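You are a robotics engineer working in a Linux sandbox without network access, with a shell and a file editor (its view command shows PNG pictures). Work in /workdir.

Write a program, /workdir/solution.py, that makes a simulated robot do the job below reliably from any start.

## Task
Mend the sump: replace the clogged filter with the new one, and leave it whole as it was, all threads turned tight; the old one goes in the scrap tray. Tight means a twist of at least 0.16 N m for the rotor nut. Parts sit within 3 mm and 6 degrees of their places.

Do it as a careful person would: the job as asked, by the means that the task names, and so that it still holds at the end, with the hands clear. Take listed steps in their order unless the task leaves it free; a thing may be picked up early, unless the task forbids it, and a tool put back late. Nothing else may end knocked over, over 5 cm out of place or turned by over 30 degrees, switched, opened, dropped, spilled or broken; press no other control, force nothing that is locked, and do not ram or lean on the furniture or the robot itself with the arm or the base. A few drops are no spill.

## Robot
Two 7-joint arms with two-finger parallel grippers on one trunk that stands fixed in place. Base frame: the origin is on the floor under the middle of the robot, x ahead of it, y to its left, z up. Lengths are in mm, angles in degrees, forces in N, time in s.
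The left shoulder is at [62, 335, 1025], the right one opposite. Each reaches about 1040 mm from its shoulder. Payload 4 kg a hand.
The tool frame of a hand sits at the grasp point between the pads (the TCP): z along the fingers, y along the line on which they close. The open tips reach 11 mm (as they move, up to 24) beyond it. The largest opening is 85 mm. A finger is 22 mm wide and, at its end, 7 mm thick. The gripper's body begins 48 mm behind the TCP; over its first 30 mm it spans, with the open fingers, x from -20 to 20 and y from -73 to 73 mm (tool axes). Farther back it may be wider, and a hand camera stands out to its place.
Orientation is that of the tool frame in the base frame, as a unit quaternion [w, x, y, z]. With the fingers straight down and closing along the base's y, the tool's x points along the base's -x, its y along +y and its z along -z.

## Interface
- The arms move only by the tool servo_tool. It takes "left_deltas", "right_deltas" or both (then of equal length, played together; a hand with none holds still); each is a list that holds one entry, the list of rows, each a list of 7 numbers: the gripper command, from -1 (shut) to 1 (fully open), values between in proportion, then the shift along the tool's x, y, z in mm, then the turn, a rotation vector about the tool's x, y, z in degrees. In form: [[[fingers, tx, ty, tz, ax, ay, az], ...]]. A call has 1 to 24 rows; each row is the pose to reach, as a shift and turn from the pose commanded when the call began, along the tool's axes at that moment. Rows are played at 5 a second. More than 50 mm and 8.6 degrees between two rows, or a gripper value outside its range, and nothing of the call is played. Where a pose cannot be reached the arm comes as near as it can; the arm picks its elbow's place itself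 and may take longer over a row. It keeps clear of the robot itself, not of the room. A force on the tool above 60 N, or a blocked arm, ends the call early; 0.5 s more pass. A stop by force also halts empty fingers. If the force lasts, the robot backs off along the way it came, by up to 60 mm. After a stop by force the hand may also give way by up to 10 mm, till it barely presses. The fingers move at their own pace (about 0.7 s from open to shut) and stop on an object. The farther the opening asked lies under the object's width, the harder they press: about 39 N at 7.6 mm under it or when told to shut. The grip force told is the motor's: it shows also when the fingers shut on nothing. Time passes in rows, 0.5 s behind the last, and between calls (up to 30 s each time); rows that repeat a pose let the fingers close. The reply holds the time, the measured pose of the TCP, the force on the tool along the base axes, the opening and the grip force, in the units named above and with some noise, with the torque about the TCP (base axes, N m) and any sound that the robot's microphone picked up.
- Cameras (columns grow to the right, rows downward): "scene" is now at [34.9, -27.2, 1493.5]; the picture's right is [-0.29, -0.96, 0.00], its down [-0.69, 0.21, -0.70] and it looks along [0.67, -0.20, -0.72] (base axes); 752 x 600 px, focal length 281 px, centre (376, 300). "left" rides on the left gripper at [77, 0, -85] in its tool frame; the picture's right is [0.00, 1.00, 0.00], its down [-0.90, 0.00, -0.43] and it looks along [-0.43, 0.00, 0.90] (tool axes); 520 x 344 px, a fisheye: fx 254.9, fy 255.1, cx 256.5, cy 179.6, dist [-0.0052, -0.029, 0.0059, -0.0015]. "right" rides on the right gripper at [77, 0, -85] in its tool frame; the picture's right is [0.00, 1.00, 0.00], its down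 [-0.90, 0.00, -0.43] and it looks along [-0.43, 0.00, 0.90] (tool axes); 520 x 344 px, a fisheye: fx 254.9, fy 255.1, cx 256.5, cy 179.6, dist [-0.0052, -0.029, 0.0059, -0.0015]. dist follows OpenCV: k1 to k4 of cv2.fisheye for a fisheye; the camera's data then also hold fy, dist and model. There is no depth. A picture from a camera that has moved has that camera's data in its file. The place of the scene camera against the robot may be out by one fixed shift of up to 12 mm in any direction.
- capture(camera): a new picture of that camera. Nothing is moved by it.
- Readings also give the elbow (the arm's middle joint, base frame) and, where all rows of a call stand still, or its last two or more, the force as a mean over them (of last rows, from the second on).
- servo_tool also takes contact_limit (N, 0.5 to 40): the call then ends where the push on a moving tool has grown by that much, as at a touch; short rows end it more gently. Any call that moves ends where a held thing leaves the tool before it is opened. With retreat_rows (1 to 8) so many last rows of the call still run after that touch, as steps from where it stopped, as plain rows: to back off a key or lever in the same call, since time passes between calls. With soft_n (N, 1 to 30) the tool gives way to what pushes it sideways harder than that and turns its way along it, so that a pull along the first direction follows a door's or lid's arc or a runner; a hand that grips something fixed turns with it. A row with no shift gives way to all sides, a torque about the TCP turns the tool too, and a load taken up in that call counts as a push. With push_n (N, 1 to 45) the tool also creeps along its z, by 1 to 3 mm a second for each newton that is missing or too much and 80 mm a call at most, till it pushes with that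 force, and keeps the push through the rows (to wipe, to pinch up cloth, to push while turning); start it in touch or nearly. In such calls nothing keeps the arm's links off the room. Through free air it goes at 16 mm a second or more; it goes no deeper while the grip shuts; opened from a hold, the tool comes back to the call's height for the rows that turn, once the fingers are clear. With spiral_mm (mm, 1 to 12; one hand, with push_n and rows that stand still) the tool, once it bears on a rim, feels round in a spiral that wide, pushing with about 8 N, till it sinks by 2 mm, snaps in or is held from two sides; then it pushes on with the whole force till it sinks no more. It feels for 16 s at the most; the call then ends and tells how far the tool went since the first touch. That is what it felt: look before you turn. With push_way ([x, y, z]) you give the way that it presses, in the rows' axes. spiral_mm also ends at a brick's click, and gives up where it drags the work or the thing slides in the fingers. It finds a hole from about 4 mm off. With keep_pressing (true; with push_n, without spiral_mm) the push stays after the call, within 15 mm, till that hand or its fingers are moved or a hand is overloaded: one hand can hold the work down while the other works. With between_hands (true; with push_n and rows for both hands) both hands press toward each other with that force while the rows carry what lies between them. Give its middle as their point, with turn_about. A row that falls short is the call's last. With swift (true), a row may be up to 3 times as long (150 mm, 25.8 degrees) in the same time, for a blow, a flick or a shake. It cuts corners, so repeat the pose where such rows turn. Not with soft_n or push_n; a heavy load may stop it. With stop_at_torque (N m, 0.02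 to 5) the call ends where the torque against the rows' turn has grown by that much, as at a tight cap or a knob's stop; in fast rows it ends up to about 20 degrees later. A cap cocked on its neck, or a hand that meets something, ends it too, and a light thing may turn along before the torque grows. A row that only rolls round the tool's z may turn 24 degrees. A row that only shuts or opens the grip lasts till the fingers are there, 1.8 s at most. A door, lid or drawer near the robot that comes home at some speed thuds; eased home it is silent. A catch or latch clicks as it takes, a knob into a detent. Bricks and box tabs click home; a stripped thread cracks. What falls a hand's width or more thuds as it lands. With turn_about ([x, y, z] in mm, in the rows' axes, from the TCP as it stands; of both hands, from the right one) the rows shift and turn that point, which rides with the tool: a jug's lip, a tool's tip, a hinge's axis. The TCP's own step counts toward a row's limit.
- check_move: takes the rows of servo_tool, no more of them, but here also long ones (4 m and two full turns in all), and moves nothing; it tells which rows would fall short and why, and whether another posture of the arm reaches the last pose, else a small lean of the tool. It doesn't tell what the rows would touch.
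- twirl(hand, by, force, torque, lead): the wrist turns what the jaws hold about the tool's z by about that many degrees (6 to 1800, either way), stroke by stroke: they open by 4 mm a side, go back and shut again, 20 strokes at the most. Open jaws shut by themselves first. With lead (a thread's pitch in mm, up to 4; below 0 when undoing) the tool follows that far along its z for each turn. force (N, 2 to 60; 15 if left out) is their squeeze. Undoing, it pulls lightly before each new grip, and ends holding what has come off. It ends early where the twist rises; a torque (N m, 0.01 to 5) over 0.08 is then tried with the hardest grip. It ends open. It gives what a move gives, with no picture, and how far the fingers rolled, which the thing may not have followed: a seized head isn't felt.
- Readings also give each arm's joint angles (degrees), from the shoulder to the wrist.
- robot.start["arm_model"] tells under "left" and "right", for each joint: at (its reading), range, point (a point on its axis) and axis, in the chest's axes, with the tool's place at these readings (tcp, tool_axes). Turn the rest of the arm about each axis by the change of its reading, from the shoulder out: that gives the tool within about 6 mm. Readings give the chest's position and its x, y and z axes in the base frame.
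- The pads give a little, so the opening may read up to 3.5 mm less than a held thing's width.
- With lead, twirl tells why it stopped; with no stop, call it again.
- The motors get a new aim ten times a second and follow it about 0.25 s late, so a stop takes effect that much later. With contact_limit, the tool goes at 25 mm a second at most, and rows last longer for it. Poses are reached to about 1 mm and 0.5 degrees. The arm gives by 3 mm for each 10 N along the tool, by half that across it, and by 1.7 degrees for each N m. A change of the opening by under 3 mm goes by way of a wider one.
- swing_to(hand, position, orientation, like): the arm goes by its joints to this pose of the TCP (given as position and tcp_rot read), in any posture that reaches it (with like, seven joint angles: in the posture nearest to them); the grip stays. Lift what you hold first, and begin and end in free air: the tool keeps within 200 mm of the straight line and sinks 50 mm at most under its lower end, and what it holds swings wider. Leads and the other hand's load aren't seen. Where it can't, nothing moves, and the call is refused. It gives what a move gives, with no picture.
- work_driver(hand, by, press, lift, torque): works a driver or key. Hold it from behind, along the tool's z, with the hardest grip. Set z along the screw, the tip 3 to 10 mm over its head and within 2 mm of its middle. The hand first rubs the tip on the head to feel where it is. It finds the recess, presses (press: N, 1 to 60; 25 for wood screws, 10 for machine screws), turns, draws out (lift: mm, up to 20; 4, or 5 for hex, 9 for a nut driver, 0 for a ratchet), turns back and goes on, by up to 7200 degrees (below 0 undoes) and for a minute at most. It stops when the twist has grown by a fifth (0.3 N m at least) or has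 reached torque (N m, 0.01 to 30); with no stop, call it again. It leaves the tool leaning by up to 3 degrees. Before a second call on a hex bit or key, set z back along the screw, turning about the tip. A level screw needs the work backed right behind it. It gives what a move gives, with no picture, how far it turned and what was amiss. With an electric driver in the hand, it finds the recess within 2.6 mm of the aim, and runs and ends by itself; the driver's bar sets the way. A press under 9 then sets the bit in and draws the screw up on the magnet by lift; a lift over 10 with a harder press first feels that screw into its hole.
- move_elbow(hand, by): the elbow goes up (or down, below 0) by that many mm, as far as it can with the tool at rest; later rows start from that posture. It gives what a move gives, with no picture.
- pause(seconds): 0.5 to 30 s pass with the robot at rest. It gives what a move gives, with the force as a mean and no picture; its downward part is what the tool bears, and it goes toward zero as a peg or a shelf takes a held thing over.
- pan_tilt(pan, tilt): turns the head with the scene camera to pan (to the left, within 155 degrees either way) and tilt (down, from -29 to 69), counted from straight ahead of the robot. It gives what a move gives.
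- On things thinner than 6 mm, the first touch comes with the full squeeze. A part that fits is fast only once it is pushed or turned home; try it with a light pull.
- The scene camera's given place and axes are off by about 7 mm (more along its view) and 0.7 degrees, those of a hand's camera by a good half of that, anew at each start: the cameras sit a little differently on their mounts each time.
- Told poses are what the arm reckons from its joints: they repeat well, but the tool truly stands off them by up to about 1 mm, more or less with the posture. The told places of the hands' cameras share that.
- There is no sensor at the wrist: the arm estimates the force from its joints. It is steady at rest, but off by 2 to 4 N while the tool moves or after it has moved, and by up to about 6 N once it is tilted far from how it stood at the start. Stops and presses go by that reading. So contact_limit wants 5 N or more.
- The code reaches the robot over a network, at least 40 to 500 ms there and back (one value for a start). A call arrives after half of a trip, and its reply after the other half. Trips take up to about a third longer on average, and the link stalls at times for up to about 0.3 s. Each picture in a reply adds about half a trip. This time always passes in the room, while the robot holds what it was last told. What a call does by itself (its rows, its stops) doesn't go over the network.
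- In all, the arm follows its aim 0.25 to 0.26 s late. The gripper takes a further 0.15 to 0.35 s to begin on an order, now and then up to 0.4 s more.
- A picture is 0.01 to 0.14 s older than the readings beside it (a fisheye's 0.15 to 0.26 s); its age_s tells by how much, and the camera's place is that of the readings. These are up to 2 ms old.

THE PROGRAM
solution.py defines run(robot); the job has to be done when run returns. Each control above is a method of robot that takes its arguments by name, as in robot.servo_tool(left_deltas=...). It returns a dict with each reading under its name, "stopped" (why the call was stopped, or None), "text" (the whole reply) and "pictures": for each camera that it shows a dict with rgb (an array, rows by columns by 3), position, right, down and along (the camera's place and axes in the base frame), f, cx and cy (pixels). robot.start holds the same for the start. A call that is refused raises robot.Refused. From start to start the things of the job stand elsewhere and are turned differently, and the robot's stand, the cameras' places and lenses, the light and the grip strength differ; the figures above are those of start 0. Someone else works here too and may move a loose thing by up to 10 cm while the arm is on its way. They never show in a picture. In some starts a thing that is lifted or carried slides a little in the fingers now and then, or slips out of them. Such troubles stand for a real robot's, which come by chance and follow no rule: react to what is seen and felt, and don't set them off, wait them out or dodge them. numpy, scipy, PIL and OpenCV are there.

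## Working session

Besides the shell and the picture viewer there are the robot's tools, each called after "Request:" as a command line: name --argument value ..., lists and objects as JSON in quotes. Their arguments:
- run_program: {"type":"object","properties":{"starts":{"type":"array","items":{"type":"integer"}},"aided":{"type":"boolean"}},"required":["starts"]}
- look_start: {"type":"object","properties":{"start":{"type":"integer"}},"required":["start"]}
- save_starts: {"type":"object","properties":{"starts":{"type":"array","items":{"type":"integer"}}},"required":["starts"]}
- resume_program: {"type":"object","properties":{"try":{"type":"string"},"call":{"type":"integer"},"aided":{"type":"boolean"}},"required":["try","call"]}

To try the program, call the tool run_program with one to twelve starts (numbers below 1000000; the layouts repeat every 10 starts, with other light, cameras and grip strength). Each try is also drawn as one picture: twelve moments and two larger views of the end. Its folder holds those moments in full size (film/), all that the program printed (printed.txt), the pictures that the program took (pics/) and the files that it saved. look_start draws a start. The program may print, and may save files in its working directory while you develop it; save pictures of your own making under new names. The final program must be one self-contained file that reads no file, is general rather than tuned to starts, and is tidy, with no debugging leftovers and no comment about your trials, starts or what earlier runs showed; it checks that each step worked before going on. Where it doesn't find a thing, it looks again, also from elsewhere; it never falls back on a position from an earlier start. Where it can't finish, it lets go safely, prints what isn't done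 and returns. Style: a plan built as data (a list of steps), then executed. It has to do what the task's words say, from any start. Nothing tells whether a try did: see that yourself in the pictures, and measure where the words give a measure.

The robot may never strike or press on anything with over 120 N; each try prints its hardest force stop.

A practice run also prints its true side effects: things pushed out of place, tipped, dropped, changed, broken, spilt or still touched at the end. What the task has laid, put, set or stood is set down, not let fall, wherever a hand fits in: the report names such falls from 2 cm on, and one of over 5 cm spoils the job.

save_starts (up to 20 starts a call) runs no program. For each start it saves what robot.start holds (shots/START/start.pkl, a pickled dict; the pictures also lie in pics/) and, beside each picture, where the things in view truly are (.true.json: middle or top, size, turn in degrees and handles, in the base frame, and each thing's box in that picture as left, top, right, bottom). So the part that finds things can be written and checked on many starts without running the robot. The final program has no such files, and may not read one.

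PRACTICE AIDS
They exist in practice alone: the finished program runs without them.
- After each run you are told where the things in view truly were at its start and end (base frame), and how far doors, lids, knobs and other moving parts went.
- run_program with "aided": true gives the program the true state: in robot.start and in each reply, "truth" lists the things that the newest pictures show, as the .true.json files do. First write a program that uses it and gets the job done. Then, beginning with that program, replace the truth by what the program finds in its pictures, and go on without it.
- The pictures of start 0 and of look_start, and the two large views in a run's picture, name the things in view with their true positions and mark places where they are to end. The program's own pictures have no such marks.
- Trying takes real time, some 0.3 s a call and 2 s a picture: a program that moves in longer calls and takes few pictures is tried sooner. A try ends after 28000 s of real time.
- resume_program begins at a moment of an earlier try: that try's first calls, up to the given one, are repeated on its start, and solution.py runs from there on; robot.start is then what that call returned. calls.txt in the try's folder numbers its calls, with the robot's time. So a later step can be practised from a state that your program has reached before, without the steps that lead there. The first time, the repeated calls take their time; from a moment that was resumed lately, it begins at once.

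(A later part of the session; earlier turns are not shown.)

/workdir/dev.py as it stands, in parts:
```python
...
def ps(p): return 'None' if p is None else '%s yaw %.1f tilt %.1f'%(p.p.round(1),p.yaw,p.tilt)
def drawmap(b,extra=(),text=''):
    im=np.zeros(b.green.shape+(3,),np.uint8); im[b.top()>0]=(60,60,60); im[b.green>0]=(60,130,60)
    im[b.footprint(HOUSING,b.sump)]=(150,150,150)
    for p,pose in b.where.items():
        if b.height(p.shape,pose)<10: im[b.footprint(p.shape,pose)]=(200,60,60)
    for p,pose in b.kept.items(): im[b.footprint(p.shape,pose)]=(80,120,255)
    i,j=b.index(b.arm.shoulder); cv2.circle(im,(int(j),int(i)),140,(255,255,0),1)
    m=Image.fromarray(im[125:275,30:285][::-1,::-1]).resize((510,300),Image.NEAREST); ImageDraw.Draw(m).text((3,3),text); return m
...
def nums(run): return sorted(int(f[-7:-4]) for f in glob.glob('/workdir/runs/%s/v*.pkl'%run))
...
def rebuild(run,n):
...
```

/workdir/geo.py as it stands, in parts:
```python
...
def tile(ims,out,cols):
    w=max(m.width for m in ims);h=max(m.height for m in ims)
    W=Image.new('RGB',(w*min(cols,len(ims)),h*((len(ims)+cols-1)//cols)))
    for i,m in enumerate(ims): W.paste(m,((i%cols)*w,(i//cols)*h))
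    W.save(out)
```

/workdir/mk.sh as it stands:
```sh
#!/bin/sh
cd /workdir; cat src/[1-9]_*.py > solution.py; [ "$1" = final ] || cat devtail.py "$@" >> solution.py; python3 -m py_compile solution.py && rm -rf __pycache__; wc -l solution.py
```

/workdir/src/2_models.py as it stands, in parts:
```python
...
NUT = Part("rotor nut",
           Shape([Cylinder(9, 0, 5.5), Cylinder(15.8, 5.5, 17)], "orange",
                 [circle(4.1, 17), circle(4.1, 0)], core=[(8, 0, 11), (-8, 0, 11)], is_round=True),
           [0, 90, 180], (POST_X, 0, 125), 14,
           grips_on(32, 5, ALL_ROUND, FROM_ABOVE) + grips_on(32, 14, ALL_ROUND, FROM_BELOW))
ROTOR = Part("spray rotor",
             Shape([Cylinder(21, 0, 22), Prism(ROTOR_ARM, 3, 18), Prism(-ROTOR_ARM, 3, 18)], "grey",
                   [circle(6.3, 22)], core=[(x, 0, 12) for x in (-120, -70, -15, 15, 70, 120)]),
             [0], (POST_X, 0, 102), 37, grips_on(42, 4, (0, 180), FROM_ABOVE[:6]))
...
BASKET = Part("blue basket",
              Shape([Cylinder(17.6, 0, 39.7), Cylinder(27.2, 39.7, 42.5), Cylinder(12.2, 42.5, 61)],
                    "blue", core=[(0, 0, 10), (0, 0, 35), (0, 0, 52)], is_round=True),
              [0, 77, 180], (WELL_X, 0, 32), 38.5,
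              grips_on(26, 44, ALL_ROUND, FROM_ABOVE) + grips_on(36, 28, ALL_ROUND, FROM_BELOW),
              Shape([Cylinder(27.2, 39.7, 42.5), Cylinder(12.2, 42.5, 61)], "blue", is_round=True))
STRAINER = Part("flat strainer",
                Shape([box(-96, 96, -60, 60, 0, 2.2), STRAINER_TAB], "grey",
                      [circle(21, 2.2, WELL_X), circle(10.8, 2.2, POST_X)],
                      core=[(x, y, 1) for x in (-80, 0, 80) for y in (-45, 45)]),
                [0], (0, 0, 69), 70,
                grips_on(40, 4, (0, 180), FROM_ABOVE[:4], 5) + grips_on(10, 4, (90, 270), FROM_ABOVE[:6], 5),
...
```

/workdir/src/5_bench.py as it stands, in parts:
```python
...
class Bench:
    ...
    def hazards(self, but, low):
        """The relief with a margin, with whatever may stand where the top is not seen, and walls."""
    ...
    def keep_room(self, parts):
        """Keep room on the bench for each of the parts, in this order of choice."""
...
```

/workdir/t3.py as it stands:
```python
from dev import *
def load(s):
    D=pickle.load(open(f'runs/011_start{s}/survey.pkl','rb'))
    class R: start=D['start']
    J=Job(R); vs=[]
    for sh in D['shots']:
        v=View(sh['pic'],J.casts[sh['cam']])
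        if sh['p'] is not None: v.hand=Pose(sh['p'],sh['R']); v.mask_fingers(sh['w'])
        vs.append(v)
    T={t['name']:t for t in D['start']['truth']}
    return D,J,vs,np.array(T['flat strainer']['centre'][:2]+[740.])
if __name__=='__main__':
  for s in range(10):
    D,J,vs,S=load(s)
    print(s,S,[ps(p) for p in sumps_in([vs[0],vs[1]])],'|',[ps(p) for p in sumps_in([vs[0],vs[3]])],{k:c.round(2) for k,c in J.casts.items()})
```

```bash
cd /workdir && cat src/7_*.py src/8_*.py
```

```text
# ---------------------------------------------------------------- finding things

MAYBE, SURE, CERTAIN = 0.5, 0.64, 0.8      # merits of a fit
AS_EXPECTED = 0.14                         # added for a thing that is just where it should be
SURVEY_VIEWS = [(190, 0, 0), (70, -90, 0), (70, -90, 28), (70, 0, 28), (70, 90, 28), (70, 90, 0), (60, 0, 0)]


class Scout(Mover):
    """Finds things with the camera of the working hand."""

    def __init__(self, robot):
        self.robot = robot
        self.arms = [Arm(robot, side) for side in ("left", "right")]
        self.casts = {name: colour_cast(np.asarray(picture["rgb"]))
                      for name, picture in robot.start["pictures"].items()}
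        self.mounts = {arm: arm.pose.inv() @ camera_pose(robot.start["pictures"][arm.side])
                       for arm in self.arms}
        self.correction = Pose()

    def capture(self, camera):
        return View(self.robot.capture(camera=camera)["pictures"][camera], self.casts[camera])

    def snap(self, arm=None):
        """Take a picture, and bring what is known up to date with it."""
        arm = arm or self.arm
        view = self.capture(arm.side)
        view.camera = view.told @ self.correction
        view.hand = arm.pose = view.told @ self.mounts[arm].inv()
        view.mask_fingers(arm.width)
        if self.held:
            self.refit_grip(view)
            view.mask(self.held_pose(view.hand)(self.held.shape.hull), 6)
        if self.bench:
            self.follow_moved(view)
            self.bench.add_view(view, self.held)
        return view

    def refit_grip(self, view):
        """See whether the held part has slid in the fingers."""
        expected = self.held_pose(view.hand)
        pads = view.hand([0, 0, tip_reach(self.grip.width) - PAD_DEPTH])
        pose = find_in_hand(self.held, expected, pads, view)
        shift, turn = expected.apart(pose)
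        if shift > 1.8 or turn > 2.2:
            self.grip = self.grip._replace(pose=pose.inv() @ view.hand)

    def follow_moved(self, view):
        """Where the view shows bare bench top in the place of a thing, look for it round about."""
        bench, bare = self.bench, cv2.erode(view.likeness("green") * view.usable, np.ones((3, 3))) > 0.5
        for part, pose in list(bench.where.items()):
            if (part not in (self.held, LEAFLET) and bench.place_of(part, pose) == ON_BENCH
                    and view.at(bare, view.project(pose(part.shape.core))).any()):
                score, found = self.find_on_bench(part, [view], pose.p, 130, part.rests[:1])
                if score > CERTAIN:
                    bench.where[part] = turned_like(part, found, pose)

    def look_at(self, point, wind=0.0):
        """A view of the point from above; None where the hand has no room for it."""
        heights = self.bench.hazards(self.held, low=False)
        for back in range(130, 300, 20):
            hand = self.arm.facing(point, back, wind)
            if self.bench.rise_needed(self.body(), hand, heights) < -20:
                self.travel(hand, None if self.held else 85)
                return self.snap()
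        return None

    def sight_sump(self):
        """Rough poses of the sump, from high views in which an orange nut lies by a blue basket."""
        pan = self.robot.start["head pan, tilt"][0]
        for turn, outward in ((0, 18), (30, 0), (-30, 35), (0, -10)):
            for arm in self.arms:
                aside = arm.shoulder + rot(z=arm.sign * outward) @ [400, 0, 110]
                arm.swing(arm.facing(aside, lean=22))
            if turn or outward < 0:
                self.robot.pan_tilt(pan=pan + turn, tilt=45)
            scene = self.capture("scene")
            for arm in reversed(self.arms):
                for sump in sumps_in([scene, self.snap(arm)]):
                    yield sump, scene

    def measure_sump(self, rough):
        """The sump's pose, fitted together with the camera's mounting; None if it is not a sump."""
        arm, views, pixels = self.arm, [], []
        for back, wind, lean in SURVEY_VIEWS:
            self.check_free(arm.move(arm.facing(rough((0, 0, STUD_Z + 3)), back, wind, lean)))
            view = self.snap()
            expected = view.project(rough(NUT_MIDDLE))
            blobs = [middle for middle, _ in view.blobs("orange", 120) if length(middle - expected) < 70]
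            if not blobs:
                return None, views
            views.append(view)
            pixels.append(min(blobs, key=lambda middle: length(middle - expected)))
        nut, shift = triangulate(views, pixels, trust=0.05)
        for view in views:
            view.camera = view.told @ Pose(shift)
        turns = [rough.R @ rot(z=turn) for turn in np.arange(-24, 25, 1.5)]
        sump = max((Pose(nut - R @ NUT_MIDDLE, R) for R in turns), key=lambda s: support(WHOLE_SUMP, s, views))
        sump, correction = calibrate(views, sump, Pose(shift), (5, 4, 4, 3, 3, 2, 2, 2))
        if support(WHOLE_SUMP, sump, views) < 0.4:
            return None, views
        self.correction = correction
        return sump, views

    def survey(self):
        """Find the sump and the things round it, and keep room for the parts that come off."""
        for rough, scene in self.sight_sump():
            self.arm = min(self.arms, key=lambda arm: length(arm.shoulder - rough.p))
            sump, views = self.measure_sump(rough)
            if sump:
                break
        else:
            raise Trouble("the sump is not to be seen")
        bench = self.bench = Bench(sump, self.arm)
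        for view in [scene] + views:
            bench.add_view(view)
        for part in (LEAFLET, NEW_FILTER, TRAY):
            fits = [self.find_on_bench(part, [view], sump.p, 700, part.rests[:1])
                    for view in views + [scene] * (part is TRAY)]
            if part is LEAFLET:
                poses = [refine(part.shape, pose, views, LEVEL) for _, pose in fits if pose]
                fits = [(merit(part.shape, pose, views), pose) for pose in poses]
            score, pose = best_of(fits)
            if score > MAYBE:
                bench.where[part] = pose
        self.locate(NEW_FILTER)
        self.locate(TRAY)
        bench.keep_room([STRAINER, ROTOR, BASKET, NUT])

    def find_on_bench(self, part, views, centre, radius, tilts):
        bench, eye = self.bench, views[0].camera.p
        places = places_round(centre, radius, 6 if part.shape.radius < 150 else 12)
        places = bench.open_ground(places[length(places - eye[:2]) < 2.2 * (eye[2] - bench.level)], eye)
        return best_of(fit for fit in find_resting(part, views, bench.level, places, tilts)
                       if bench.possible(part, fit[1]))

    def find_seated(self, part, views):
        """Fit of a part that is in its seat, or stuck a little above it."""
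        shape, seat = part.exposed, self.bench.seats[part]
        starts, spin = [seat], 0 if shape.is_round else 2
        if part is ROTOR:
            turns = Pose.stack([seat.spun(turn) for turn in range(-90, 90, 2)])
            starts.append(turns[score_poses(shape, turns, views, 2.5).argmax()])
        pose = max((refine(shape, start.raised(up), views, (2, 2, 3, 2, 2, spin))
                    for start in starts for up in (0, 4, 8)), key=lambda fit: merit(shape, fit, views))
        if self.bench.place_of(part, pose) == IN_SUMP:
            up = pose.p[2] - seat.p[2]
            level = Pose(seat.p + UP * up * (up > 3), rot(z=pose.yaw))
            pose = refine(shape, level, views, (2, 2, 0.2, 0, 0, spin))
        return part_merit(part, pose, views, built_in=True) + AS_EXPECTED, pose

    def find_tumbled(self, part, views, centre):
        """Fit of a part that may lie anyhow about the centre."""
        many = self.bench.tumbled(part, centre, 20000 if part.shape.is_round else 80000)
        spread = (4, 4, 4) + (min(12.0, 400 / part.shape.radius),) * 3
        poses = [refine(part.shape, pose, views, FREE) for pose in search(part.shape, many, views, spread, seeds=60)]
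        return best_of((part_merit(part, pose, views) - 0.04, pose) for pose in poses)

    def guesses(self, part, views, near):
        """Fits of the part to the views, beginning with the likeliest places."""
        bench, middle = self.bench, near(part.shape.middle)
        place = bench.place_of(part, near)
        if part in bench.seats and length((near.p - bench.seats[part].p)[:2]) < 60:
            yield self.find_seated(part, views)
        if place != IN_SUMP:
            pose = refine(part.shape, near, views, LEVEL if place == ON_BENCH else (3, 3, 1, 1.5, 1.5, 1.5))
            yield part_merit(part, pose, views) + AS_EXPECTED * (max(near.apart(pose)) < 4), pose
        if part is not TRAY and TRAY in bench.where and length(near.p - bench.where[TRAY].p) < 200:
            floor = bench.where[TRAY].raised(TRAY_FLOOR).p
            yield best_of(find_resting(part, views, floor[2], places_round(floor, 60, 6), part.rests))
        yield self.find_on_bench(part, views, middle, 30, part.rests)
        yield self.find_on_bench(part, views, middle, 400, part.rests)

    def recognise(self, part, views, near):
        """The best fit of the part to the views, and its merit."""
        best = (0.0, None)
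        for guess in self.guesses(part, views, near):
            best = best_of([best, guess])
            if best[0] > CERTAIN:
                break
        score, pose = best
        return score, pose and turned_like(part, pose, near)

    def examine(self, part, point, near, closely):
        """Look for the part about the point, from three sides unless one look is enough."""
        views, fits = [], []
        for view in filter(None, (self.look_at(point, wind) for wind in (0, 80, -80))):
            views.append(view)
            fits.append(self.recognise(part, [view], near))
            score, pose = fits[-1]
            if score > CERTAIN and (not closely or length((pose.p - point)[:2]) > 100):
                return fits[-1]
        if not views:
            return 0.0, None
        joint = best_of([self.recognise(part, views, best_of(fits)[1] or near), self.find_tumbled(part, views, point)])
        return joint if joint[0] > SURE else best_of([joint, *fits])

    def search_points(self, part, centre):
        """Points to examine: where the part was, the sump, then whatever a sweep shows like it."""
        bench = self.bench
        yield centre
        if part in bench.seats and length((centre - bench.sump.p)[:2]) > 50:
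            yield bench.sump((0, 0, RIM_Z))
        sweep = bench.open_ground(places_round(centre, 900, 180))
        sweep = sweep[length(sweep - self.arm.shoulder[:2]) < 850]
        for xy in sweep[np.argsort(length(sweep - centre[:2]))]:
            view = self.look_at(np.r_[xy, bench.level + 60])
            score, pose = self.find_on_bench(part, [view], xy, 400, part.rests) if view else (0.0, None)
            if score > MAYBE:
                yield pose(part.shape.middle)

    def locate(self, part, closely=False):
        """Find the part, wherever it is now."""
        last = self.bench.where.get(part, self.bench.sump)
        for point in self.search_points(part, last(part.shape.middle)):
            score, pose = self.examine(part, point, last, closely)
            if score > MAYBE and length((pose(part.shape.middle) - point)[:2]) > 80:
                score, pose = self.examine(part, pose(part.shape.middle), pose, closely)
            if score > SURE:
                self.bench.where[part] = pose
                return pose
        raise Missing(f"the {part.name} is not to be seen")


# ---------------------------------------------------------------- handling the parts

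TRIES = 7
STAND_OFF = 45.0        # from a grip back to where the hand has a last look
PITCH = 1.25
TIGHT = 0.35            # N m, about twice what the nut needs


class Job(Scout):
    """Picks the parts up, and puts them down or builds them in."""

    def choose_grip(self, part, to):
        """A grip that takes the part to its goal or else to a better pose on the bench."""
        bench = self.bench
        pose = bench.where[part]
        if part.shape.is_round:
            side = np.cross(UP, pose.axis if 8 < pose.tilt < 172 else pose.p - self.arm.shoulder)
            pose = bench.where[part] = pose.spun(bearing(side @ pose.R) - 90)
        straight = [grip for grip in part.grips if grip.lean == 0]
        grips = straight if part is NUT and bench.place_of(part, pose) == IN_SUMP else part.grips
        plan = bench.plan(part, pose, straight if part is NUT and to == IN_SUMP else grips,
                          bench.targets(part, to))
        if plan:
            return to, plan
        for tilt in part.rests[:2]:
            plan = bench.plan(part, pose, grips, bench.spots(part, tilt))
            if plan:
                return ON_BENCH, plan
        raise Trouble("it cannot be gripped where it lies")

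    def approach(self, hand):
        """From the stand-off, bring the open fingers round what they are to grip."""
        near = hand.backed(STAND_OFF - 15)
        self.check_free(self.arm.move(near, 8))
        self.arm.settle(near, 0.8)
        if self.feel(hand, 4) > 2.5:
            self.arm.move(near, 8)
            raise Trouble("the fingers met something on the way to it")
        self.arm.settle(hand)

    def reach_for(self, part, to):
        """Bring the fingers round the part; returns the grip, and where it can go with that."""
        bench = self.bench
        for _ in range(4):
            via, (grip, opening, target) = self.choose_grip(part, to)
            before = bench.where[part]
            self.travel((before @ grip.pose).backed(STAND_OFF), opening)
            score, pose = self.recognise(part, [self.snap()], before)
            if score < MAYBE:
                raise Trouble("it is no longer where it was seen")
            bench.where[part] = pose
            if max(before.apart(pose)) < 6:
                self.approach(pose @ grip.pose)
                return grip, via, target
        raise Trouble("it is not seen twice in the same place")

    def pick(self, part, to):
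        """Grip the part and lift it; returns where it can go with that grip."""
        arm, bench = self.arm, self.bench
        grip, via, target = self.reach_for(part, to)
        pose = bench.where[part]
        arm.set_opening(0)
        if abs(arm.width - grip.width + 1) > 4:
            self.let_go(grip.width)
            raise Trouble("the fingers did not close on it as they should")
        in_hand = arm.pose.inv() @ pose
        between_pads = in_hand(grip.pose([0, 0, tip_reach(grip.width) - PAD_DEPTH]))
        self.held, self.grip = part, grip._replace(pose=in_hand.shifted([0, -between_pads[1], 0]).inv())
        if part is NUT and bench.place_of(part, pose) == IN_SUMP:
            self.unscrew()
        elif bench.place_of(part, pose) == ON_BENCH:
            bench.bare[bench.footprint(part.shape, pose, 15)] = 1
        rise = bench.lift_from(part, self.held_pose(arm.pose))
        self.check_free(arm.move(arm.pose.raised(rise), 5, contact_limit=25))
        return via, target

    def unscrew(self):
        for _ in range(6):
            if "come off" in self.arm.twirl(-720, lead=-PITCH):
                return
        self.held = None
        self.let_go(self.grip.width)
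        raise Trouble("it does not come off")

    def aim(self, to, target):
        """The target as it was if that still serves, else a new one for the part as it is held."""
        bench, part = self.bench, self.held
        if target and to == IN_TRAY:
            target = Pose(bench.where[TRAY].raised(TRAY_FLOOR).p, target.R)
        if target and to == ON_BENCH and bench.room_for(part)[bench.footprint(part.shape, target)].min() < 5:
            target = None
        plan = (target and bench.plan(part, None, [self.grip], ([target], np.zeros(1)))
                or bench.plan(part, None, [self.grip], bench.targets(part, to)))
        if not plan:
            raise Trouble(f"as it is held it cannot be put {to}")
        return plan[2]

    def carry(self, to, target):
        """Take the held part to just over its target, with looks on the way; returns the target."""
        arm, bench = self.arm, self.bench
        for looks in range(12):
            target = self.aim(to, target)
            over = (target @ self.grip.pose).raised(bench.lift_from(self.held, target))
            gap = max(arm.pose.apart(over))
            if looks and gap < 12:
                if gap > 2.5:
                    self.check_free(arm.move(over, 5, contact_limit=25))
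                return target
            self.travel(over, leg=LEG)
            view = self.snap()
            if to == IN_TRAY and length(arm.pose.p - over.p) < 10:
                score, pose = self.recognise(TRAY, [view], bench.where[TRAY])
                bench.where[TRAY] = pose if score > MAYBE else self.locate(TRAY)
        raise Trouble(f"it cannot be carried to its place {to}")

    def put(self, to, target=None):
        """Leave the held part at its goal; returns whether it is seen there afterwards."""
        bench, part = self.bench, self.held
        target = self.carry(to, target)
        if to == IN_SUMP:
            self.insert(target)
        else:
            self.set_down(target)
        bench.kept.pop(part, None)
        self.let_go(self.grip.width)
        score, pose = self.recognise(part, [self.snap()], bench.where[part])
        if score > MAYBE:
            bench.where[part] = pose
        return score > SURE and bench.place_of(part, pose) == to

    def set_down(self, target):
        """Lower the held part till it stands."""
        for _ in range(2):
            below = (target @ self.grip.pose).raised(-5)
            if self.feel(below, 2.5) < 11:
                return
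            self.snap()
        raise Trouble("something is in the way under it")

    def insert(self, target):
        """Lower the held part into its seat, feeling round for it where it meets a rim."""
        arm, part = self.arm, self.held

        def left_to_go():
            return arm.pose.p[2] - (target @ self.grip.pose).p[2]

        home = 11 if part is NUT else 3
        arm.settle((target @ self.grip.pose).raised(part.entry + 6))
        self.feel((target @ self.grip.pose).raised(-4), 2.5)
        for _ in range(3):
            if left_to_go() > home:
                self.snap()
            if left_to_go() <= home:
                return
            self.check_hold(arm.play([arm.pose] * 3, push_n=10, spiral_mm=4,
                                     push_way=[float(v) for v in -UP @ arm.pose.R]))
            self.feel(arm.pose.raised(-left_to_go() - 4), 2.5)
        if left_to_go() > home:
            raise Trouble("it does not go in")

    def let_go(self, width):
        """Open the fingers and draw them back."""
        arm = self.arm
        if self.held:
            self.bench.where[self.held], self.held = self.held_pose(arm.pose), None
        arm.set_opening(width + 10)
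        arm.move(arm.within_reach(arm.pose.backed(STAND_OFF)), 8)

    def put_aside(self):
        """Put the held part on the bench, upright if its grip allows."""
        bench, part = self.bench, self.held
        for tilt in part.rests:
            plan = bench.plan(part, None, [self.grip], bench.spots(part, tilt))
            if plan:
                return self.put(ON_BENCH, plan[2])
        self.feel(self.arm.pose.raised(-250), 4)
        return self.let_go(self.grip.width)

    def uncover(self, part, to):
        """Free a part that has dropped under the rotor."""
        bench = self.bench
        pose, rotor = bench.where[part], bench.where[ROTOR]
        if part is NUT and pose.p[2] < rotor.p[2] and gap_between(
                part.shape, Pose(np.r_[pose.p[:2], rotor.p[2]], pose.R), ROTOR.shape, rotor) < 12:
            self.bring(ROTOR, ON_BENCH)
            self.bring(part, ON_BENCH)
            if to == IN_SUMP:
                self.bring(ROTOR, IN_SUMP)

    def bring(self, part, to):
        """Get the part to its goal, trying again after each trouble."""
        for attempt in range(TRIES):
            try:
                if self.held:
                    self.put_aside()
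                self.locate(part, closely=attempt > 0)
                self.uncover(part, to)
                if self.bench.place_of(part, self.bench.where[part]) == to != IN_SUMP:
                    return
                via, target = self.pick(part, to)
                if self.put(via, target) and via == to:
                    return
            except Trouble as trouble:
                print(f"{part.name}: {trouble}")
                if isinstance(trouble, Missing) and attempt > 1:
                    break
        raise Trouble(f"the {part.name} could not be put {to}")

    def turn_nut_home(self):
        """Turn the nut till the twist rises; returns whether it is then down on its seat."""
        arm, bench = self.arm, self.bench
        grip, _, _ = self.reach_for(NUT, IN_SUMP)
        stops = (arm.twirl(720, lead=PITCH, torque=TIGHT) for _ in range(5))
        tight = any("torque" in stop for stop in stops) and "torque" in arm.twirl(60, lead=PITCH, torque=TIGHT)
        self.let_go(grip.width + 4)
        score, pose = self.find_seated(NUT, [self.snap()])
        bench.where[NUT] = pose
        return tight and score > SURE and pose.p[2] - bench.seats[NUT].p[2] < 3.5

    def tighten_nut(self):
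        for _ in range(3):
            try:
                if self.turn_nut_home():
                    return
                print(f"{NUT.name}: it is not tight on its seat")
            except Trouble as trouble:
                print(f"{NUT.name}: {trouble}")
            self.bring(NUT, IN_SUMP)
        raise Trouble(f"the {NUT.name} does not get tight")

    def align_rotor(self):
        """Turn the rotor back by one of its arms if it has spun along with the nut."""
        arm, bench = self.arm, self.bench
        for _ in range(3):
            pose = self.locate(ROTOR)
            turn = twist(pose.R.T @ turned_like(ROTOR, bench.seats[ROTOR], pose).R)
            if abs(turn) < 3:
                return
            grip = min(ROTOR_ARM_GRIPS, key=lambda g: arm.strain(pose @ g.pose, STAND_OFF)
                       + arm.strain(pose.spun(turn) @ g.pose, STAND_OFF))
            self.travel((pose @ grip.pose).backed(STAND_OFF), grip.width + 16)
            self.approach(pose @ grip.pose)
            arm.set_opening(grip.width + 3)
            turns = np.linspace(0, turn + math.copysign(1, turn), 2 + int(abs(turn) / 3))
            arm.play([pose.spun(angle) @ grip.pose for angle in turns], contact_limit=12)
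            bench.where[ROTOR] = pose.spun(turn)
            self.let_go(grip.width)
        raise Trouble(f"the {ROTOR.name} does not stay in line")

    def withdraw(self):
        """Put down what is still held, and take the hand away."""
        try:
            if self.held:
                self.put_aside()
        except Trouble:
            if self.held:
                self.feel(self.arm.pose.raised(-250), 4)
                self.let_go(self.grip.width)
        if self.bench:
            self.travel(self.arm.facing(self.arm.shoulder + [400, 0, 90]))


# ---------------------------------------------------------------- the plan

PLAN = [
    ("find the sump, the new filter and the tray", Job.survey, ()),
    ("unscrew the rotor nut", Job.bring, (NUT, ON_BENCH)),
    ("lift off the spray rotor", Job.bring, (ROTOR, ON_BENCH)),
    ("take out the basket", Job.bring, (BASKET, ON_BENCH)),
    ("lift off the strainer", Job.bring, (STRAINER, ON_BENCH)),
    ("put the clogged filter in the scrap tray", Job.bring, (OLD_FILTER, IN_TRAY)),
    ("put the new filter in", Job.bring, (NEW_FILTER, IN_SUMP)),
    ("put the strainer back", Job.bring, (STRAINER, IN_SUMP)),
    ("put the basket back", Job.bring, (BASKET, IN_SUMP)),
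    ("put the spray rotor back", Job.bring, (ROTOR, IN_SUMP)),
    ("set the rotor nut on its stud", Job.bring, (NUT, IN_SUMP)),
    ("turn the rotor nut tight", Job.tighten_nut, ()),
    ("see that the rotor stands as it did", Job.align_rotor, ()),
    ("see that the clogged filter is still in the tray", Job.bring, (OLD_FILTER, IN_TRAY)),
]


def run(robot):
    job = Job(robot)
    for number, (_, action, arguments) in enumerate(PLAN):
        try:
            action(job, *arguments)
        except Trouble as trouble:
            print(f"Stopped: {trouble}. Not done: " + "; ".join(step[0] for step in PLAN[number:]) + ".")
            break
    else:
        print("The filter is replaced and the sump is whole again.")
    try:
        job.withdraw()
    except Trouble as trouble:
        print(f"The hand could not be taken away: {trouble}.")
```

```bash
cd /workdir && cat dev.py sub.py hl t4b.py; ls runs; ls runs/013_start3 | head -30
```

```text
import glob,pickle,time,sys
from PIL import Image,ImageDraw
exec(''.join(open(f).read() for f in sorted(glob.glob('/workdir/src/[1-9]_*.py'))))
from geo import tile
def overlay(view,items,crop=None,s=2,text=''):
    H,W=view.usable.shape
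    im=(255*(view.rgb/255.)**.7); im[view.usable==0]*=[1,.6,.6]
    m=Image.fromarray(im.astype('uint8')).resize((int(W*s),int(H*s)),Image.BICUBIC); d=ImageDraw.Draw(m)
    for shape,pose in items:
        if pose is None: continue
        P,T,o=shape.outline(pose.inv()(view.camera.p))
        for (u,v),k in zip((view.project(pose(P))+.5)*s,o): d.ellipse([u-.8,v-.8,u+.8,v+.8],fill=(255,0,0) if k else (255,255,0))
    if crop: m=m.crop([int(k*s) for k in crop])
    ImageDraw.Draw(m).text((3,3),text,fill=(0,255,255)); return m
def ps(p): return 'None' if p is None else '%s yaw %.1f tilt %.1f'%(p.p.round(1),p.yaw,p.tilt)
def drawmap(b,extra=(),text=''):
    im=np.zeros(b.green.shape+(3,),np.uint8); im[b.top()>0]=(60,60,60); im[b.green>0]=(60,130,60)
    im[b.footprint(HOUSING,b.sump)]=(150,150,150)
    for p,pose in b.where.items():
        if b.height(p.shape,pose)<10: im[b.footprint(p.shape,pose)]=(200,60,60)
    for p,pose in b.kept.items(): im[b.footprint(p.shape,pose)]=(80,120,255)
    i,j=b.index(b.arm.shoulder); cv2.circle(im,(int(j),int(i)),140,(255,255,0),1)
    m=Image.fromarray(im[125:275,30:285][::-1,::-1]).resize((510,300),Image.NEAREST); ImageDraw.Draw(m).text((3,3),text); return m
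PARTS={p.name:p for p in (NUT,ROTOR,BASKET,STRAINER,OLD_FILTER,NEW_FILTER,TRAY,LEAFLET)}
def V(run,n):
    d=pickle.load(open('/workdir/runs/%s/v%03d.pkl'%(run,n),'rb')); pic=dict(d['pic']); pic['rgb']=cv2.imdecode(pic['rgb'],1)
    v=View(pic,d['cast']); v.camera=Pose(*d['camera']); v.hand=Pose(*d['hand']); v.mask_fingers(d['w']); v.d=d
    v.where={PARTS[k]:Pose(*p) for k,p in (d['where'] or {}).items()}; v.sump=d['sump'] and Pose(*d['sump'])
    v.held=d['held'] and PARTS[d['held']]; v.grip=d['held'] and Pose(*d['grip'])
    v.truth={('new filter' if t['name']=='filter' else t['name']):t for t in d['truth'] or [] if 'centre' in t}
    return v
def true_pose(v,part):
    t=v.truth.get(part.name)
    return t and Pose(t['centre'][:2]+[t['foot_top_z'][0]],rot(z=t['yaw']))
def nums(run): return sorted(int(f[-7:-4]) for f in glob.glob('/workdir/runs/%s/v*.pkl'%run))
def rectify(v,pose,z,xr,yr,s=5,grid=10):
    xs=np.arange(xr[0],xr[1],1/s); ys=np.arange(yr[1],yr[0],-1/s); X,Y=np.meshgrid(xs,ys)
    px=np.float32(v.project(pose(np.dstack([X,Y,np.full(X.shape,z)]))))
    im=cv2.remap(v.rgb,px[...,0],px[...,1],cv2.INTER_CUBIC); lo,hi=np.percentile(im,[1,99.5]); im=(np.clip((im-lo)/(hi-lo),0,1)**.8*255).astype('uint8')
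    m=Image.fromarray(im); d=ImageDraw.Draw(m)
    for x in range(int(np.ceil(xr[0]/grid))*grid,xr[1],grid):
        d.text(((x-xr[0])*s-5,0),str(x),fill=(255,255,0))
        for y in range(int(np.ceil(yr[0]/grid))*grid,yr[1],grid):
            u,w=(x-xr[0])*s,(yr[1]-y)*s; d.ellipse([u-1,w-1,u+1,w+1],fill=(255,0,0))
    return m
def rebuild(run,n):
    s=int(run.split('start')[1])%10
    class R: start=pickle.load(open(f'/workdir/shots/{s}/start.pkl','rb'))
    J=Job(R); J.arm=J.arms[1]; v=V(run,n); b=J.bench=Bench(v.sump,J.arm)
    ns=[k for k in nums(run) if k<=n]
    corr=v.told.inv()@v.camera
    for k in ns[1:]:
        u=V(run,k); u.camera=u.told@corr; b.add_view(u)
    b.where=dict(v.where); J.arm.pose=v.hand; J.arm.width=v.d['w']
    return J,v
import glob
def sub(f,a,b):
    f=glob.glob('/workdir/src/%s_*.py'%f)[0] if len(str(f))==1 else f
    s=open(f).read(); assert s.count(a)==1,(f,s.count(a),a); open(f,'w').write(s.replace(a,b))
#!/bin/sh
grep -v -e '    \. ' -e '     + ' /workdir/runs/$1/log.txt | cut -c1-${2:-190}
from t3 import *
ims=[]
for s in map(int,sys.argv[1:]):
    D,J,vs,S=load(s); t=time.time(); scene=vs[0]; views=vs[3:]
    rough=sumps_in(vs[:2])[0]
    it=iter(views); J.arm=J.arms[1]; J.arm.move=lambda *a,**k:None; J.snap=lambda:next(it)
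    sump,views=J.measure_sump(rough); print(s,'sump',(sump.p-S).round(2),'%.2f'%sump.yaw,'%.1fs'%(time.time()-t))
    b=J.bench=Bench(sump,J.arm)
    for v in views: b.add_view(v)
    t=time.time(); f=[J.find_on_bench(LEAFLET,[v],sump.p,700,LEAFLET.rests[:1]) for v in views[::2]]
    P=[refine(LEAFLET.shape,p,views,LEVEL) for _,p in f if p]; g=[(merit(LEAFLET.shape,p,views),p) for p in P]
    print(['%.2f'%x[0] for x in f],['%.2f'%x[0] for x in g],ps(best_of(g)[1]),'%.1fs'%(time.time()-t))
002_start0
003_start0
004_start0
005_start0
006_start0
007_start0
008_start0
009_start0
010_start0
011_start0
011_start1
011_start2
011_start3
011_start4
011_start5
011_start6
011_start7
011_start8
011_start9
012_start0
012_start2
012_start7
013_start0
013_start1
013_start2
013_start3
013_start4
013_start5
013_start6
013_start7
013_start8
013_start9
calls.txt
film
film.png
log.txt
pics
printed.txt
solution.py
v004.pkl
v006.pkl
v008.pkl
v010.pkl
v012.pkl
v014.pkl
v016.pkl
v018.pkl
v020.pkl
v022.pkl
v024.pkl
v026.pkl
v040.pkl
v045.pkl
v047.pkl
v049.pkl
v057.pkl
v062.pkl
v064.pkl
v066.pkl
v076.pkl
v078.pkl
v080.pkl
```

```bash
cd /workdir && ./mk.sh && ./hl 013_start3 170 | head -70; cat > t8.py <<'E'
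from dev import *
import sys
run=sys.argv[1]; n=int(sys.argv[2])
t=time.time(); J,v=rebuild(run,n); b=J.bench; print('rebuild %.1f'%(time.time()-t))
t=time.time(); b.keep_room([STRAINER,ROTOR,BASKET,NUT]); print('keep %.1f'%(time.time()-t))
for p,q in b.kept.items(): print(p.name,ps(q))
t=time.time(); h=b.hazards(None,True); print('haz %.2f'%(time.time()-t))
im=np.uint8(np.clip(h*1.6,0,255)); m2=Image.fromarray(im[125:275,30:285][::-1,::-1]).resize((510,300),Image.NEAREST).convert('RGB')
tile([drawmap(b),m2],2).save('v/a.png')
E
sed -n '/def tile/,/^def /p' geo.py; python3 t8.py 013_start3 26
```

```text
1813 solution.py
 18   38.7 SUMP [ 668.6 -104.6  739. ] y-89.9 t0.0 [-2.4 -4.9  3.9] TRUE [668.0, -105.0, 819.0] y-90.0 t0 z809.0
 20   63.6 SEE new filter 1.15 [804.5 -55.7 739.3] y-1.6 t0.0 TRUE [804.0, -56.0, 771.0] y-150.0 t0 z740.0 0.2s
 22   68.8 SEE scrap tray 0.94 [ 664.4 -609.5  739.2] y-114.4 t0.0 TRUE [664.0, -609.0, 757.0] y-114.0 t0 z740.0 0.2s
 24   74.4 SEE rotor nut 1.07 [ 668.5 -149.1  864. ] y-89.9 t0.0 TRUE [668.0, -150.0, 874.0] y-90.0 t0 z865.0 0.0s
 24   74.4 PLAN rotor nut on the bench lean 0 open 48 wind 0 -> [ 578.6 -524.6  739. ] y-15.0 t0.0 wind 5 0.0s
 26   76.0 SEE rotor nut 1.11 [ 668.3 -149.2  864.1] y16.8 t0.0 TRUE [668.0, -150.0, 874.0] y-90.0 t0 z865.0 0.0s
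 40  328.0 INHAND rotor nut 0.98 d [-1.  -0.   0.6] rot [-0.  -0.1  0. ] [ 578.6 -523.3  815.7] y-15.0 t0.1 TRUE [578.0, -524.0, 824.0] y-127.0 t0 z816.0
 45  338.0 SEE rotor nut 1.17 [ 578.6 -524.3  739.1] y-14.9 t0.0 TRUE [578.0, -525.0, 748.0] y-127.0 t0 z740.0 0.1s
 45  338.0 PUT on the bench True
 47  342.6 SEE spray rotor 0.91 [ 668.2 -149.3  841. ] y-90.0 t0.0 TRUE [668.0, -150.0, 853.0] y-90.0 t0 z842.0 0.0s
 47  342.6 PLAN spray rotor on the bench lean 0 open 58 wind 73 -> [ 713.6 -479.6  739. ] y165.0 t0.0 wind -3 0.2s
 49  346.0 SEE spray rotor 0.93 [ 668.9 -148.7  841.1] y-90.2 t0.0 TRUE [668.0, -150.0, 853.0] y-90.0 t0 z842.0 0.0s
 57  361.4 INHAND spray rotor 0.81 d [-1.4 -0.1 -0.5] rot [-0.  -0.6 -0.3] [ 712.2 -479.9  817.4] y165.2 t0.6 TRUE [711.0, -480.0, 829.0] y165.0 t1 z817.0
 62  371.4 SEE spray rotor 1.04 [ 714.  -479.3  739.2] y165.1 t0.0 TRUE [713.0, -480.0, 751.0] y165.0 t0 z740.0 0.2s
 62  371.4 PUT on the bench True
 64  376.3 SEE blue basket 1.13 [668.5 -59.4 771. ] y-89.9 t0.0 TRUE [668.0, -60.0, 802.0] y-90.0 t0 z772.0 0.0s
 64  376.3 PLAN blue basket on the bench lean 0 open 42 wind 0 -> [593.5  75.4 739. ] y30.0 t0.0 wind -7 0.3s
 66  378.6 SEE blue basket 1.12 [668.3 -59.3 771.1] y24.1 t0.0 TRUE [668.0, -60.0, 802.0] y-90.0 t0 z772.0 0.0s
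 74  393.1 TROUBLE it slipped out of the fingers
 76  394.7 SEE blue basket 0.00 None TRUE [455.0, 316.0, 24.0] y82.0 t78 z-9.0 0.0s
 78  398.1 SEE blue basket 0.09 [941.2  52.6 756.6] y63.3 t77.0 TRUE [455.0, 316.0, 24.0] y82.0 t78 z-9.0 0.1s
 80  403.8 SEE blue basket 0.00 None TRUE [455.0, 316.0, 24.0] y82.0 t78 z-9.0 0.1s
 82  407.2 SEE blue basket 0.00 None TRUE [455.0, 316.0, 24.0] y82.0 t78 z-9.0 0.0s
 84  409.9 SEE blue basket 0.00 None TRUE [455.0, 316.0, 24.0] y82.0 t78 z-9.0 0.1s
 86  414.0 SEE blue basket 0.03 [933.9  37.8 756.6] y59.7 t77.0 TRUE [455.0, 316.0, 24.0] y82.0 t78 z-9.0 0.1s
 88  418.3 SEE blue basket 0.00 None TRUE [455.0, 316.0, 24.0] y82.0 t78 z-9.0 0.0s
 90  421.4 SEE blue basket 0.00 None TRUE [455.0, 316.0, 24.0] y82.0 t78 z-9.0 0.0s
 92  423.8 SEE blue basket 0.00 None TRUE [455.0, 316.0, 24.0] y82.0 t78 z-9.0 0.0s
 94  426.8 SEE blue basket 0.00 None TRUE [455.0, 316.0, 24.0] y82.0 t78 z-9.0 0.0s
 96  429.2 SEE blue basket 0.00 None TRUE [455.0, 316.0, 24.0] y82.0 t78 z-9.0 0.0s
 97  432.2 TROUBLE the arm does not get there
100  439.4 SEE blue basket 0.00 None TRUE [455.0, 316.0, 24.0] y82.0 t78 z-9.0 0.0s
102  442.9 SEE blue basket 0.15 [940.2  81.1 756.6] y51.0 t77.0 TRUE [455.0, 316.0, 24.0] y82.0 t78 z-9.0 0.1s
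104  448.6 SEE blue basket 0.00 None TRUE [455.0, 316.0, 24.0] y82.0 t78 z-9.0 0.1s
106  452.1 SEE blue basket 0.00 None TRUE [455.0, 316.0, 24.0] y82.0 t78 z-9.0 0.0s
108  454.7 SEE blue basket 0.00 None TRUE [455.0, 316.0, 24.0] y82.0 t78 z-9.0 0.0s
110  458.7 SEE blue basket 0.00 None TRUE [455.0, 316.0, 24.0] y82.0 t78 z-9.0 0.0s
112  463.0 SEE blue basket 0.00 None TRUE [455.0, 316.0, 24.0] y82.0 t78 z-9.0 0.0s
114  466.1 SEE blue basket 0.00 None TRUE [455.0, 316.0, 24.0] y82.0 t78 z-9.0 0.0s
116  468.5 SEE blue basket 0.00 None TRUE [455.0, 316.0, 24.0] y82.0 t78 z-9.0 0.0s
118  471.7 SEE blue basket 0.00 None TRUE [455.0, 316.0, 24.0] y82.0 t78 z-9.0 0.0s
120  474.1 SEE blue basket 0.00 None TRUE [455.0, 316.0, 24.0] y82.0 t78 z-9.0 0.0s
121  477.2 TROUBLE the arm does not get there
124  484.4 SEE blue basket 0.00 None TRUE [455.0, 316.0, 24.0] y82.0 t78 z-9.0 0.1s
126  487.9 SEE blue basket 0.00 None TRUE [455.0, 316.0, 24.0] y82.0 t78 z-9.0 0.1s
128  493.5 SEE blue basket 0.00 None TRUE [455.0, 316.0, 24.0] y82.0 t78 z-9.0 0.0s
130  496.9 SEE blue basket 0.00 None TRUE [455.0, 316.0, 24.0] y82.0 t78 z-9.0 0.0s
132  499.6 SEE blue basket 0.00 None TRUE [455.0, 316.0, 24.0] y82.0 t78 z-9.0 0.0s
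134  503.6 SEE blue basket 0.00 None TRUE [455.0, 316.0, 24.0] y82.0 t78 z-9.0 0.0s
136  507.9 SEE blue basket 0.00 None TRUE [455.0, 316.0, 24.0] y82.0 t78 z-9.0 0.1s
138  511.0 SEE blue basket 0.00 None TRUE [455.0, 316.0, 24.0] y82.0 t78 z-9.0 0.0s
140  513.5 SEE blue basket 0.00 None TRUE [455.0, 316.0, 24.0] y82.0 t78 z-9.0 0.0s
142  516.7 SEE blue basket 0.00 None TRUE [455.0, 316.0, 24.0] y82.0 t78 z-9.0 0.0s
144  519.1 SEE blue basket 0.00 None TRUE [455.0, 316.0, 24.0] y82.0 t78 z-9.0 0.0s
145  522.1 TROUBLE the arm does not get there
148  529.4 SEE blue basket 0.00 None TRUE [455.0, 316.0, 24.0] y82.0 t78 z-9.0 0.1s
150  532.9 SEE blue basket 0.08 [940.7  50.8 756.6] y62.2 t77.0 TRUE [455.0, 316.0, 24.0] y82.0 t78 z-9.0 0.2s
152  538.6 SEE blue basket 0.00 None TRUE [455.0, 316.0, 24.0] y82.0 t78 z-9.0 0.0s
154  542.1 SEE blue basket 0.00 None TRUE [455.0, 316.0, 24.0] y82.0 t78 z-9.0 0.0s
156  544.7 SEE blue basket 0.00 None TRUE [455.0, 316.0, 24.0] y82.0 t78 z-9.0 0.0s
158  548.5 SEE blue basket 0.00 None TRUE [455.0, 316.0, 24.0] y82.0 t78 z-9.0 0.0s
160  553.0 SEE blue basket 0.00 None TRUE [455.0, 316.0, 24.0] y82.0 t78 z-9.0 0.0s
162  556.0 SEE blue basket 0.00 None TRUE [455.0, 316.0, 24.0] y82.0 t78 z-9.0 0.0s
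164  558.4 SEE blue basket 0.00 None TRUE [455.0, 316.0, 24.0] y82.0 t78 z-9.0 0.0s
166  561.4 SEE blue basket 0.00 None TRUE [455.0, 316.0, 24.0] y82.0 t78 z-9.0 0.0s
168  564.0 SEE blue basket 0.00 None TRUE [455.0, 316.0, 24.0] y82.0 t78 z-9.0 0.0s
169  567.0 TROUBLE the arm was stopped: stopped in row 11 (right hand): the force on the tool passed its limit at 60 N (the readings are from after the stop); the command
172  575.7 SEE blue basket 0.00 None TRUE [455.0, 316.0, 24.0] y82.0 t78 z-9.0 0.1s
174  579.1 SEE blue basket 0.00 None TRUE [455.0, 316.0, 24.0] y82.0 t78 z-9.0 0.0s
176  584.8 SEE blue basket 0.00 None TRUE [455.0, 316.0, 24.0] y82.0 t78 z-9.0 0.0s
def tile(ims,out,cols):
    w=max(m.width for m in ims);h=max(m.height for m in ims)
    W=Image.new('RGB',(w*min(cols,len(ims)),h*((len(ims)+cols-1)//cols)))
    for i,m in enumerate(ims): W.paste(m,((i%cols)*w,(i//cols)*h))
    W.save(out)
rebuild 0.3
keep 0.7
flat strainer [ 683.6 -329.6  739. ] yaw 180.0 tilt 0.0
spray rotor [ 713.6 -479.6  739. ] yaw 165.0 tilt 0.0
blue basket [608.5  75.4 739. ] yaw -90.0 tilt 0.0
rotor nut [ 683.6 -419.6  739. ] yaw -120.0 tilt 0.0
haz 0.03Traceback (most recent call last):
  File "/workdir/t8.py", line 9, in <module>
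    tile([drawmap(b),m2],2).save('v/a.png')
    ~~~~^^^^^^^^^^^^^^^^^^^
TypeError: tile() missing 1 required positional argument: 'cols'
```

```bash
cd /workdir && cat > t8.py <<'E'
from dev import *
import sys
ims=[]
for s in range(10):
    run='013_start%d'%s; n=nums(run)[11]
    t=time.time(); J,v=rebuild(run,n); b=J.bench
    t=time.time(); b.keep_room([STRAINER,ROTOR,BASKET,NUT]); print(s,n,'keep %.1f'%(time.time()-t),[(p.name[-5:],q.p[:2].round().tolist(),round(q.yaw)) for p,q in b.kept.items()])
    h=b.hazards(None,True)
    im=np.uint8(np.clip(h*1.6,0,255)); m2=Image.fromarray(im[125:275,30:285][::-1,::-1]).resize((510,300),Image.NEAREST).convert('RGB')
    ims+=[drawmap(b,text=str(s)),m2]
tile(ims,'v/a.png',4)
E
python3 t8.py
```

```text
0 26 keep 0.7 [('ainer', [683.0, -399.0], 180), ('rotor', [578.0, -639.0], 90), ('asket', [638.0, -9.0], -75), ('r nut', [668.0, -684.0], -135)]
1 26 keep 0.7 [('ainer', [638.0, 70.0], 180), ('rotor', [713.0, -335.0], 180), ('asket', [668.0, -635.0], -135), ('r nut', [668.0, -380.0], -135)]
2 27 keep 0.7 [('ainer', [682.0, -380.0], 180), ('rotor', [667.0, -605.0], 120), ('asket', [712.0, -500.0], -120), ('r nut', [652.0, 25.0], -75)]
3 26 keep 0.6 [('ainer', [684.0, -330.0], 180), ('rotor', [714.0, -480.0], 165), ('asket', [609.0, 75.0], -90), ('r nut', [684.0, -420.0], -120)]
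4 27 keep 0.7 [('ainer', [653.0, -430.0], 180), ('rotor', [668.0, -655.0], 120), ('asket', [683.0, -25.0], -75), ('r nut', [698.0, -550.0], -105)]
5 27 keep 0.7 [('ainer', [653.0, -481.0], 180), ('rotor', [683.0, -76.0], -165), ('asket', [683.0, -601.0], -135), ('r nut', [653.0, -1.0], -60)]
6 26 keep 0.7 [('ainer', [683.0, -430.0], 180), ('rotor', [713.0, -550.0], 180), ('asket', [623.0, -25.0], -75), ('r nut', [653.0, -625.0], -120)]
7 26 keep 0.6 [('ainer', [719.0, -350.0], 180), ('rotor', [659.0, 25.0], -120), ('asket', [674.0, -650.0], -135), ('r nut', [599.0, -185.0], -90)]
8 27 keep 0.7 [('ainer', [683.0, -399.0], 180), ('rotor', [638.0, -669.0], 105), ('asket', [668.0, -39.0], -75), ('r nut', [593.0, -39.0], -30)]
9 27 keep 0.7 [('ainer', [669.0, -430.0], 180), ('rotor', [609.0, -670.0], 90), ('asket', [684.0, -25.0], -75), ('r nut', [744.0, -340.0], -135)]
```

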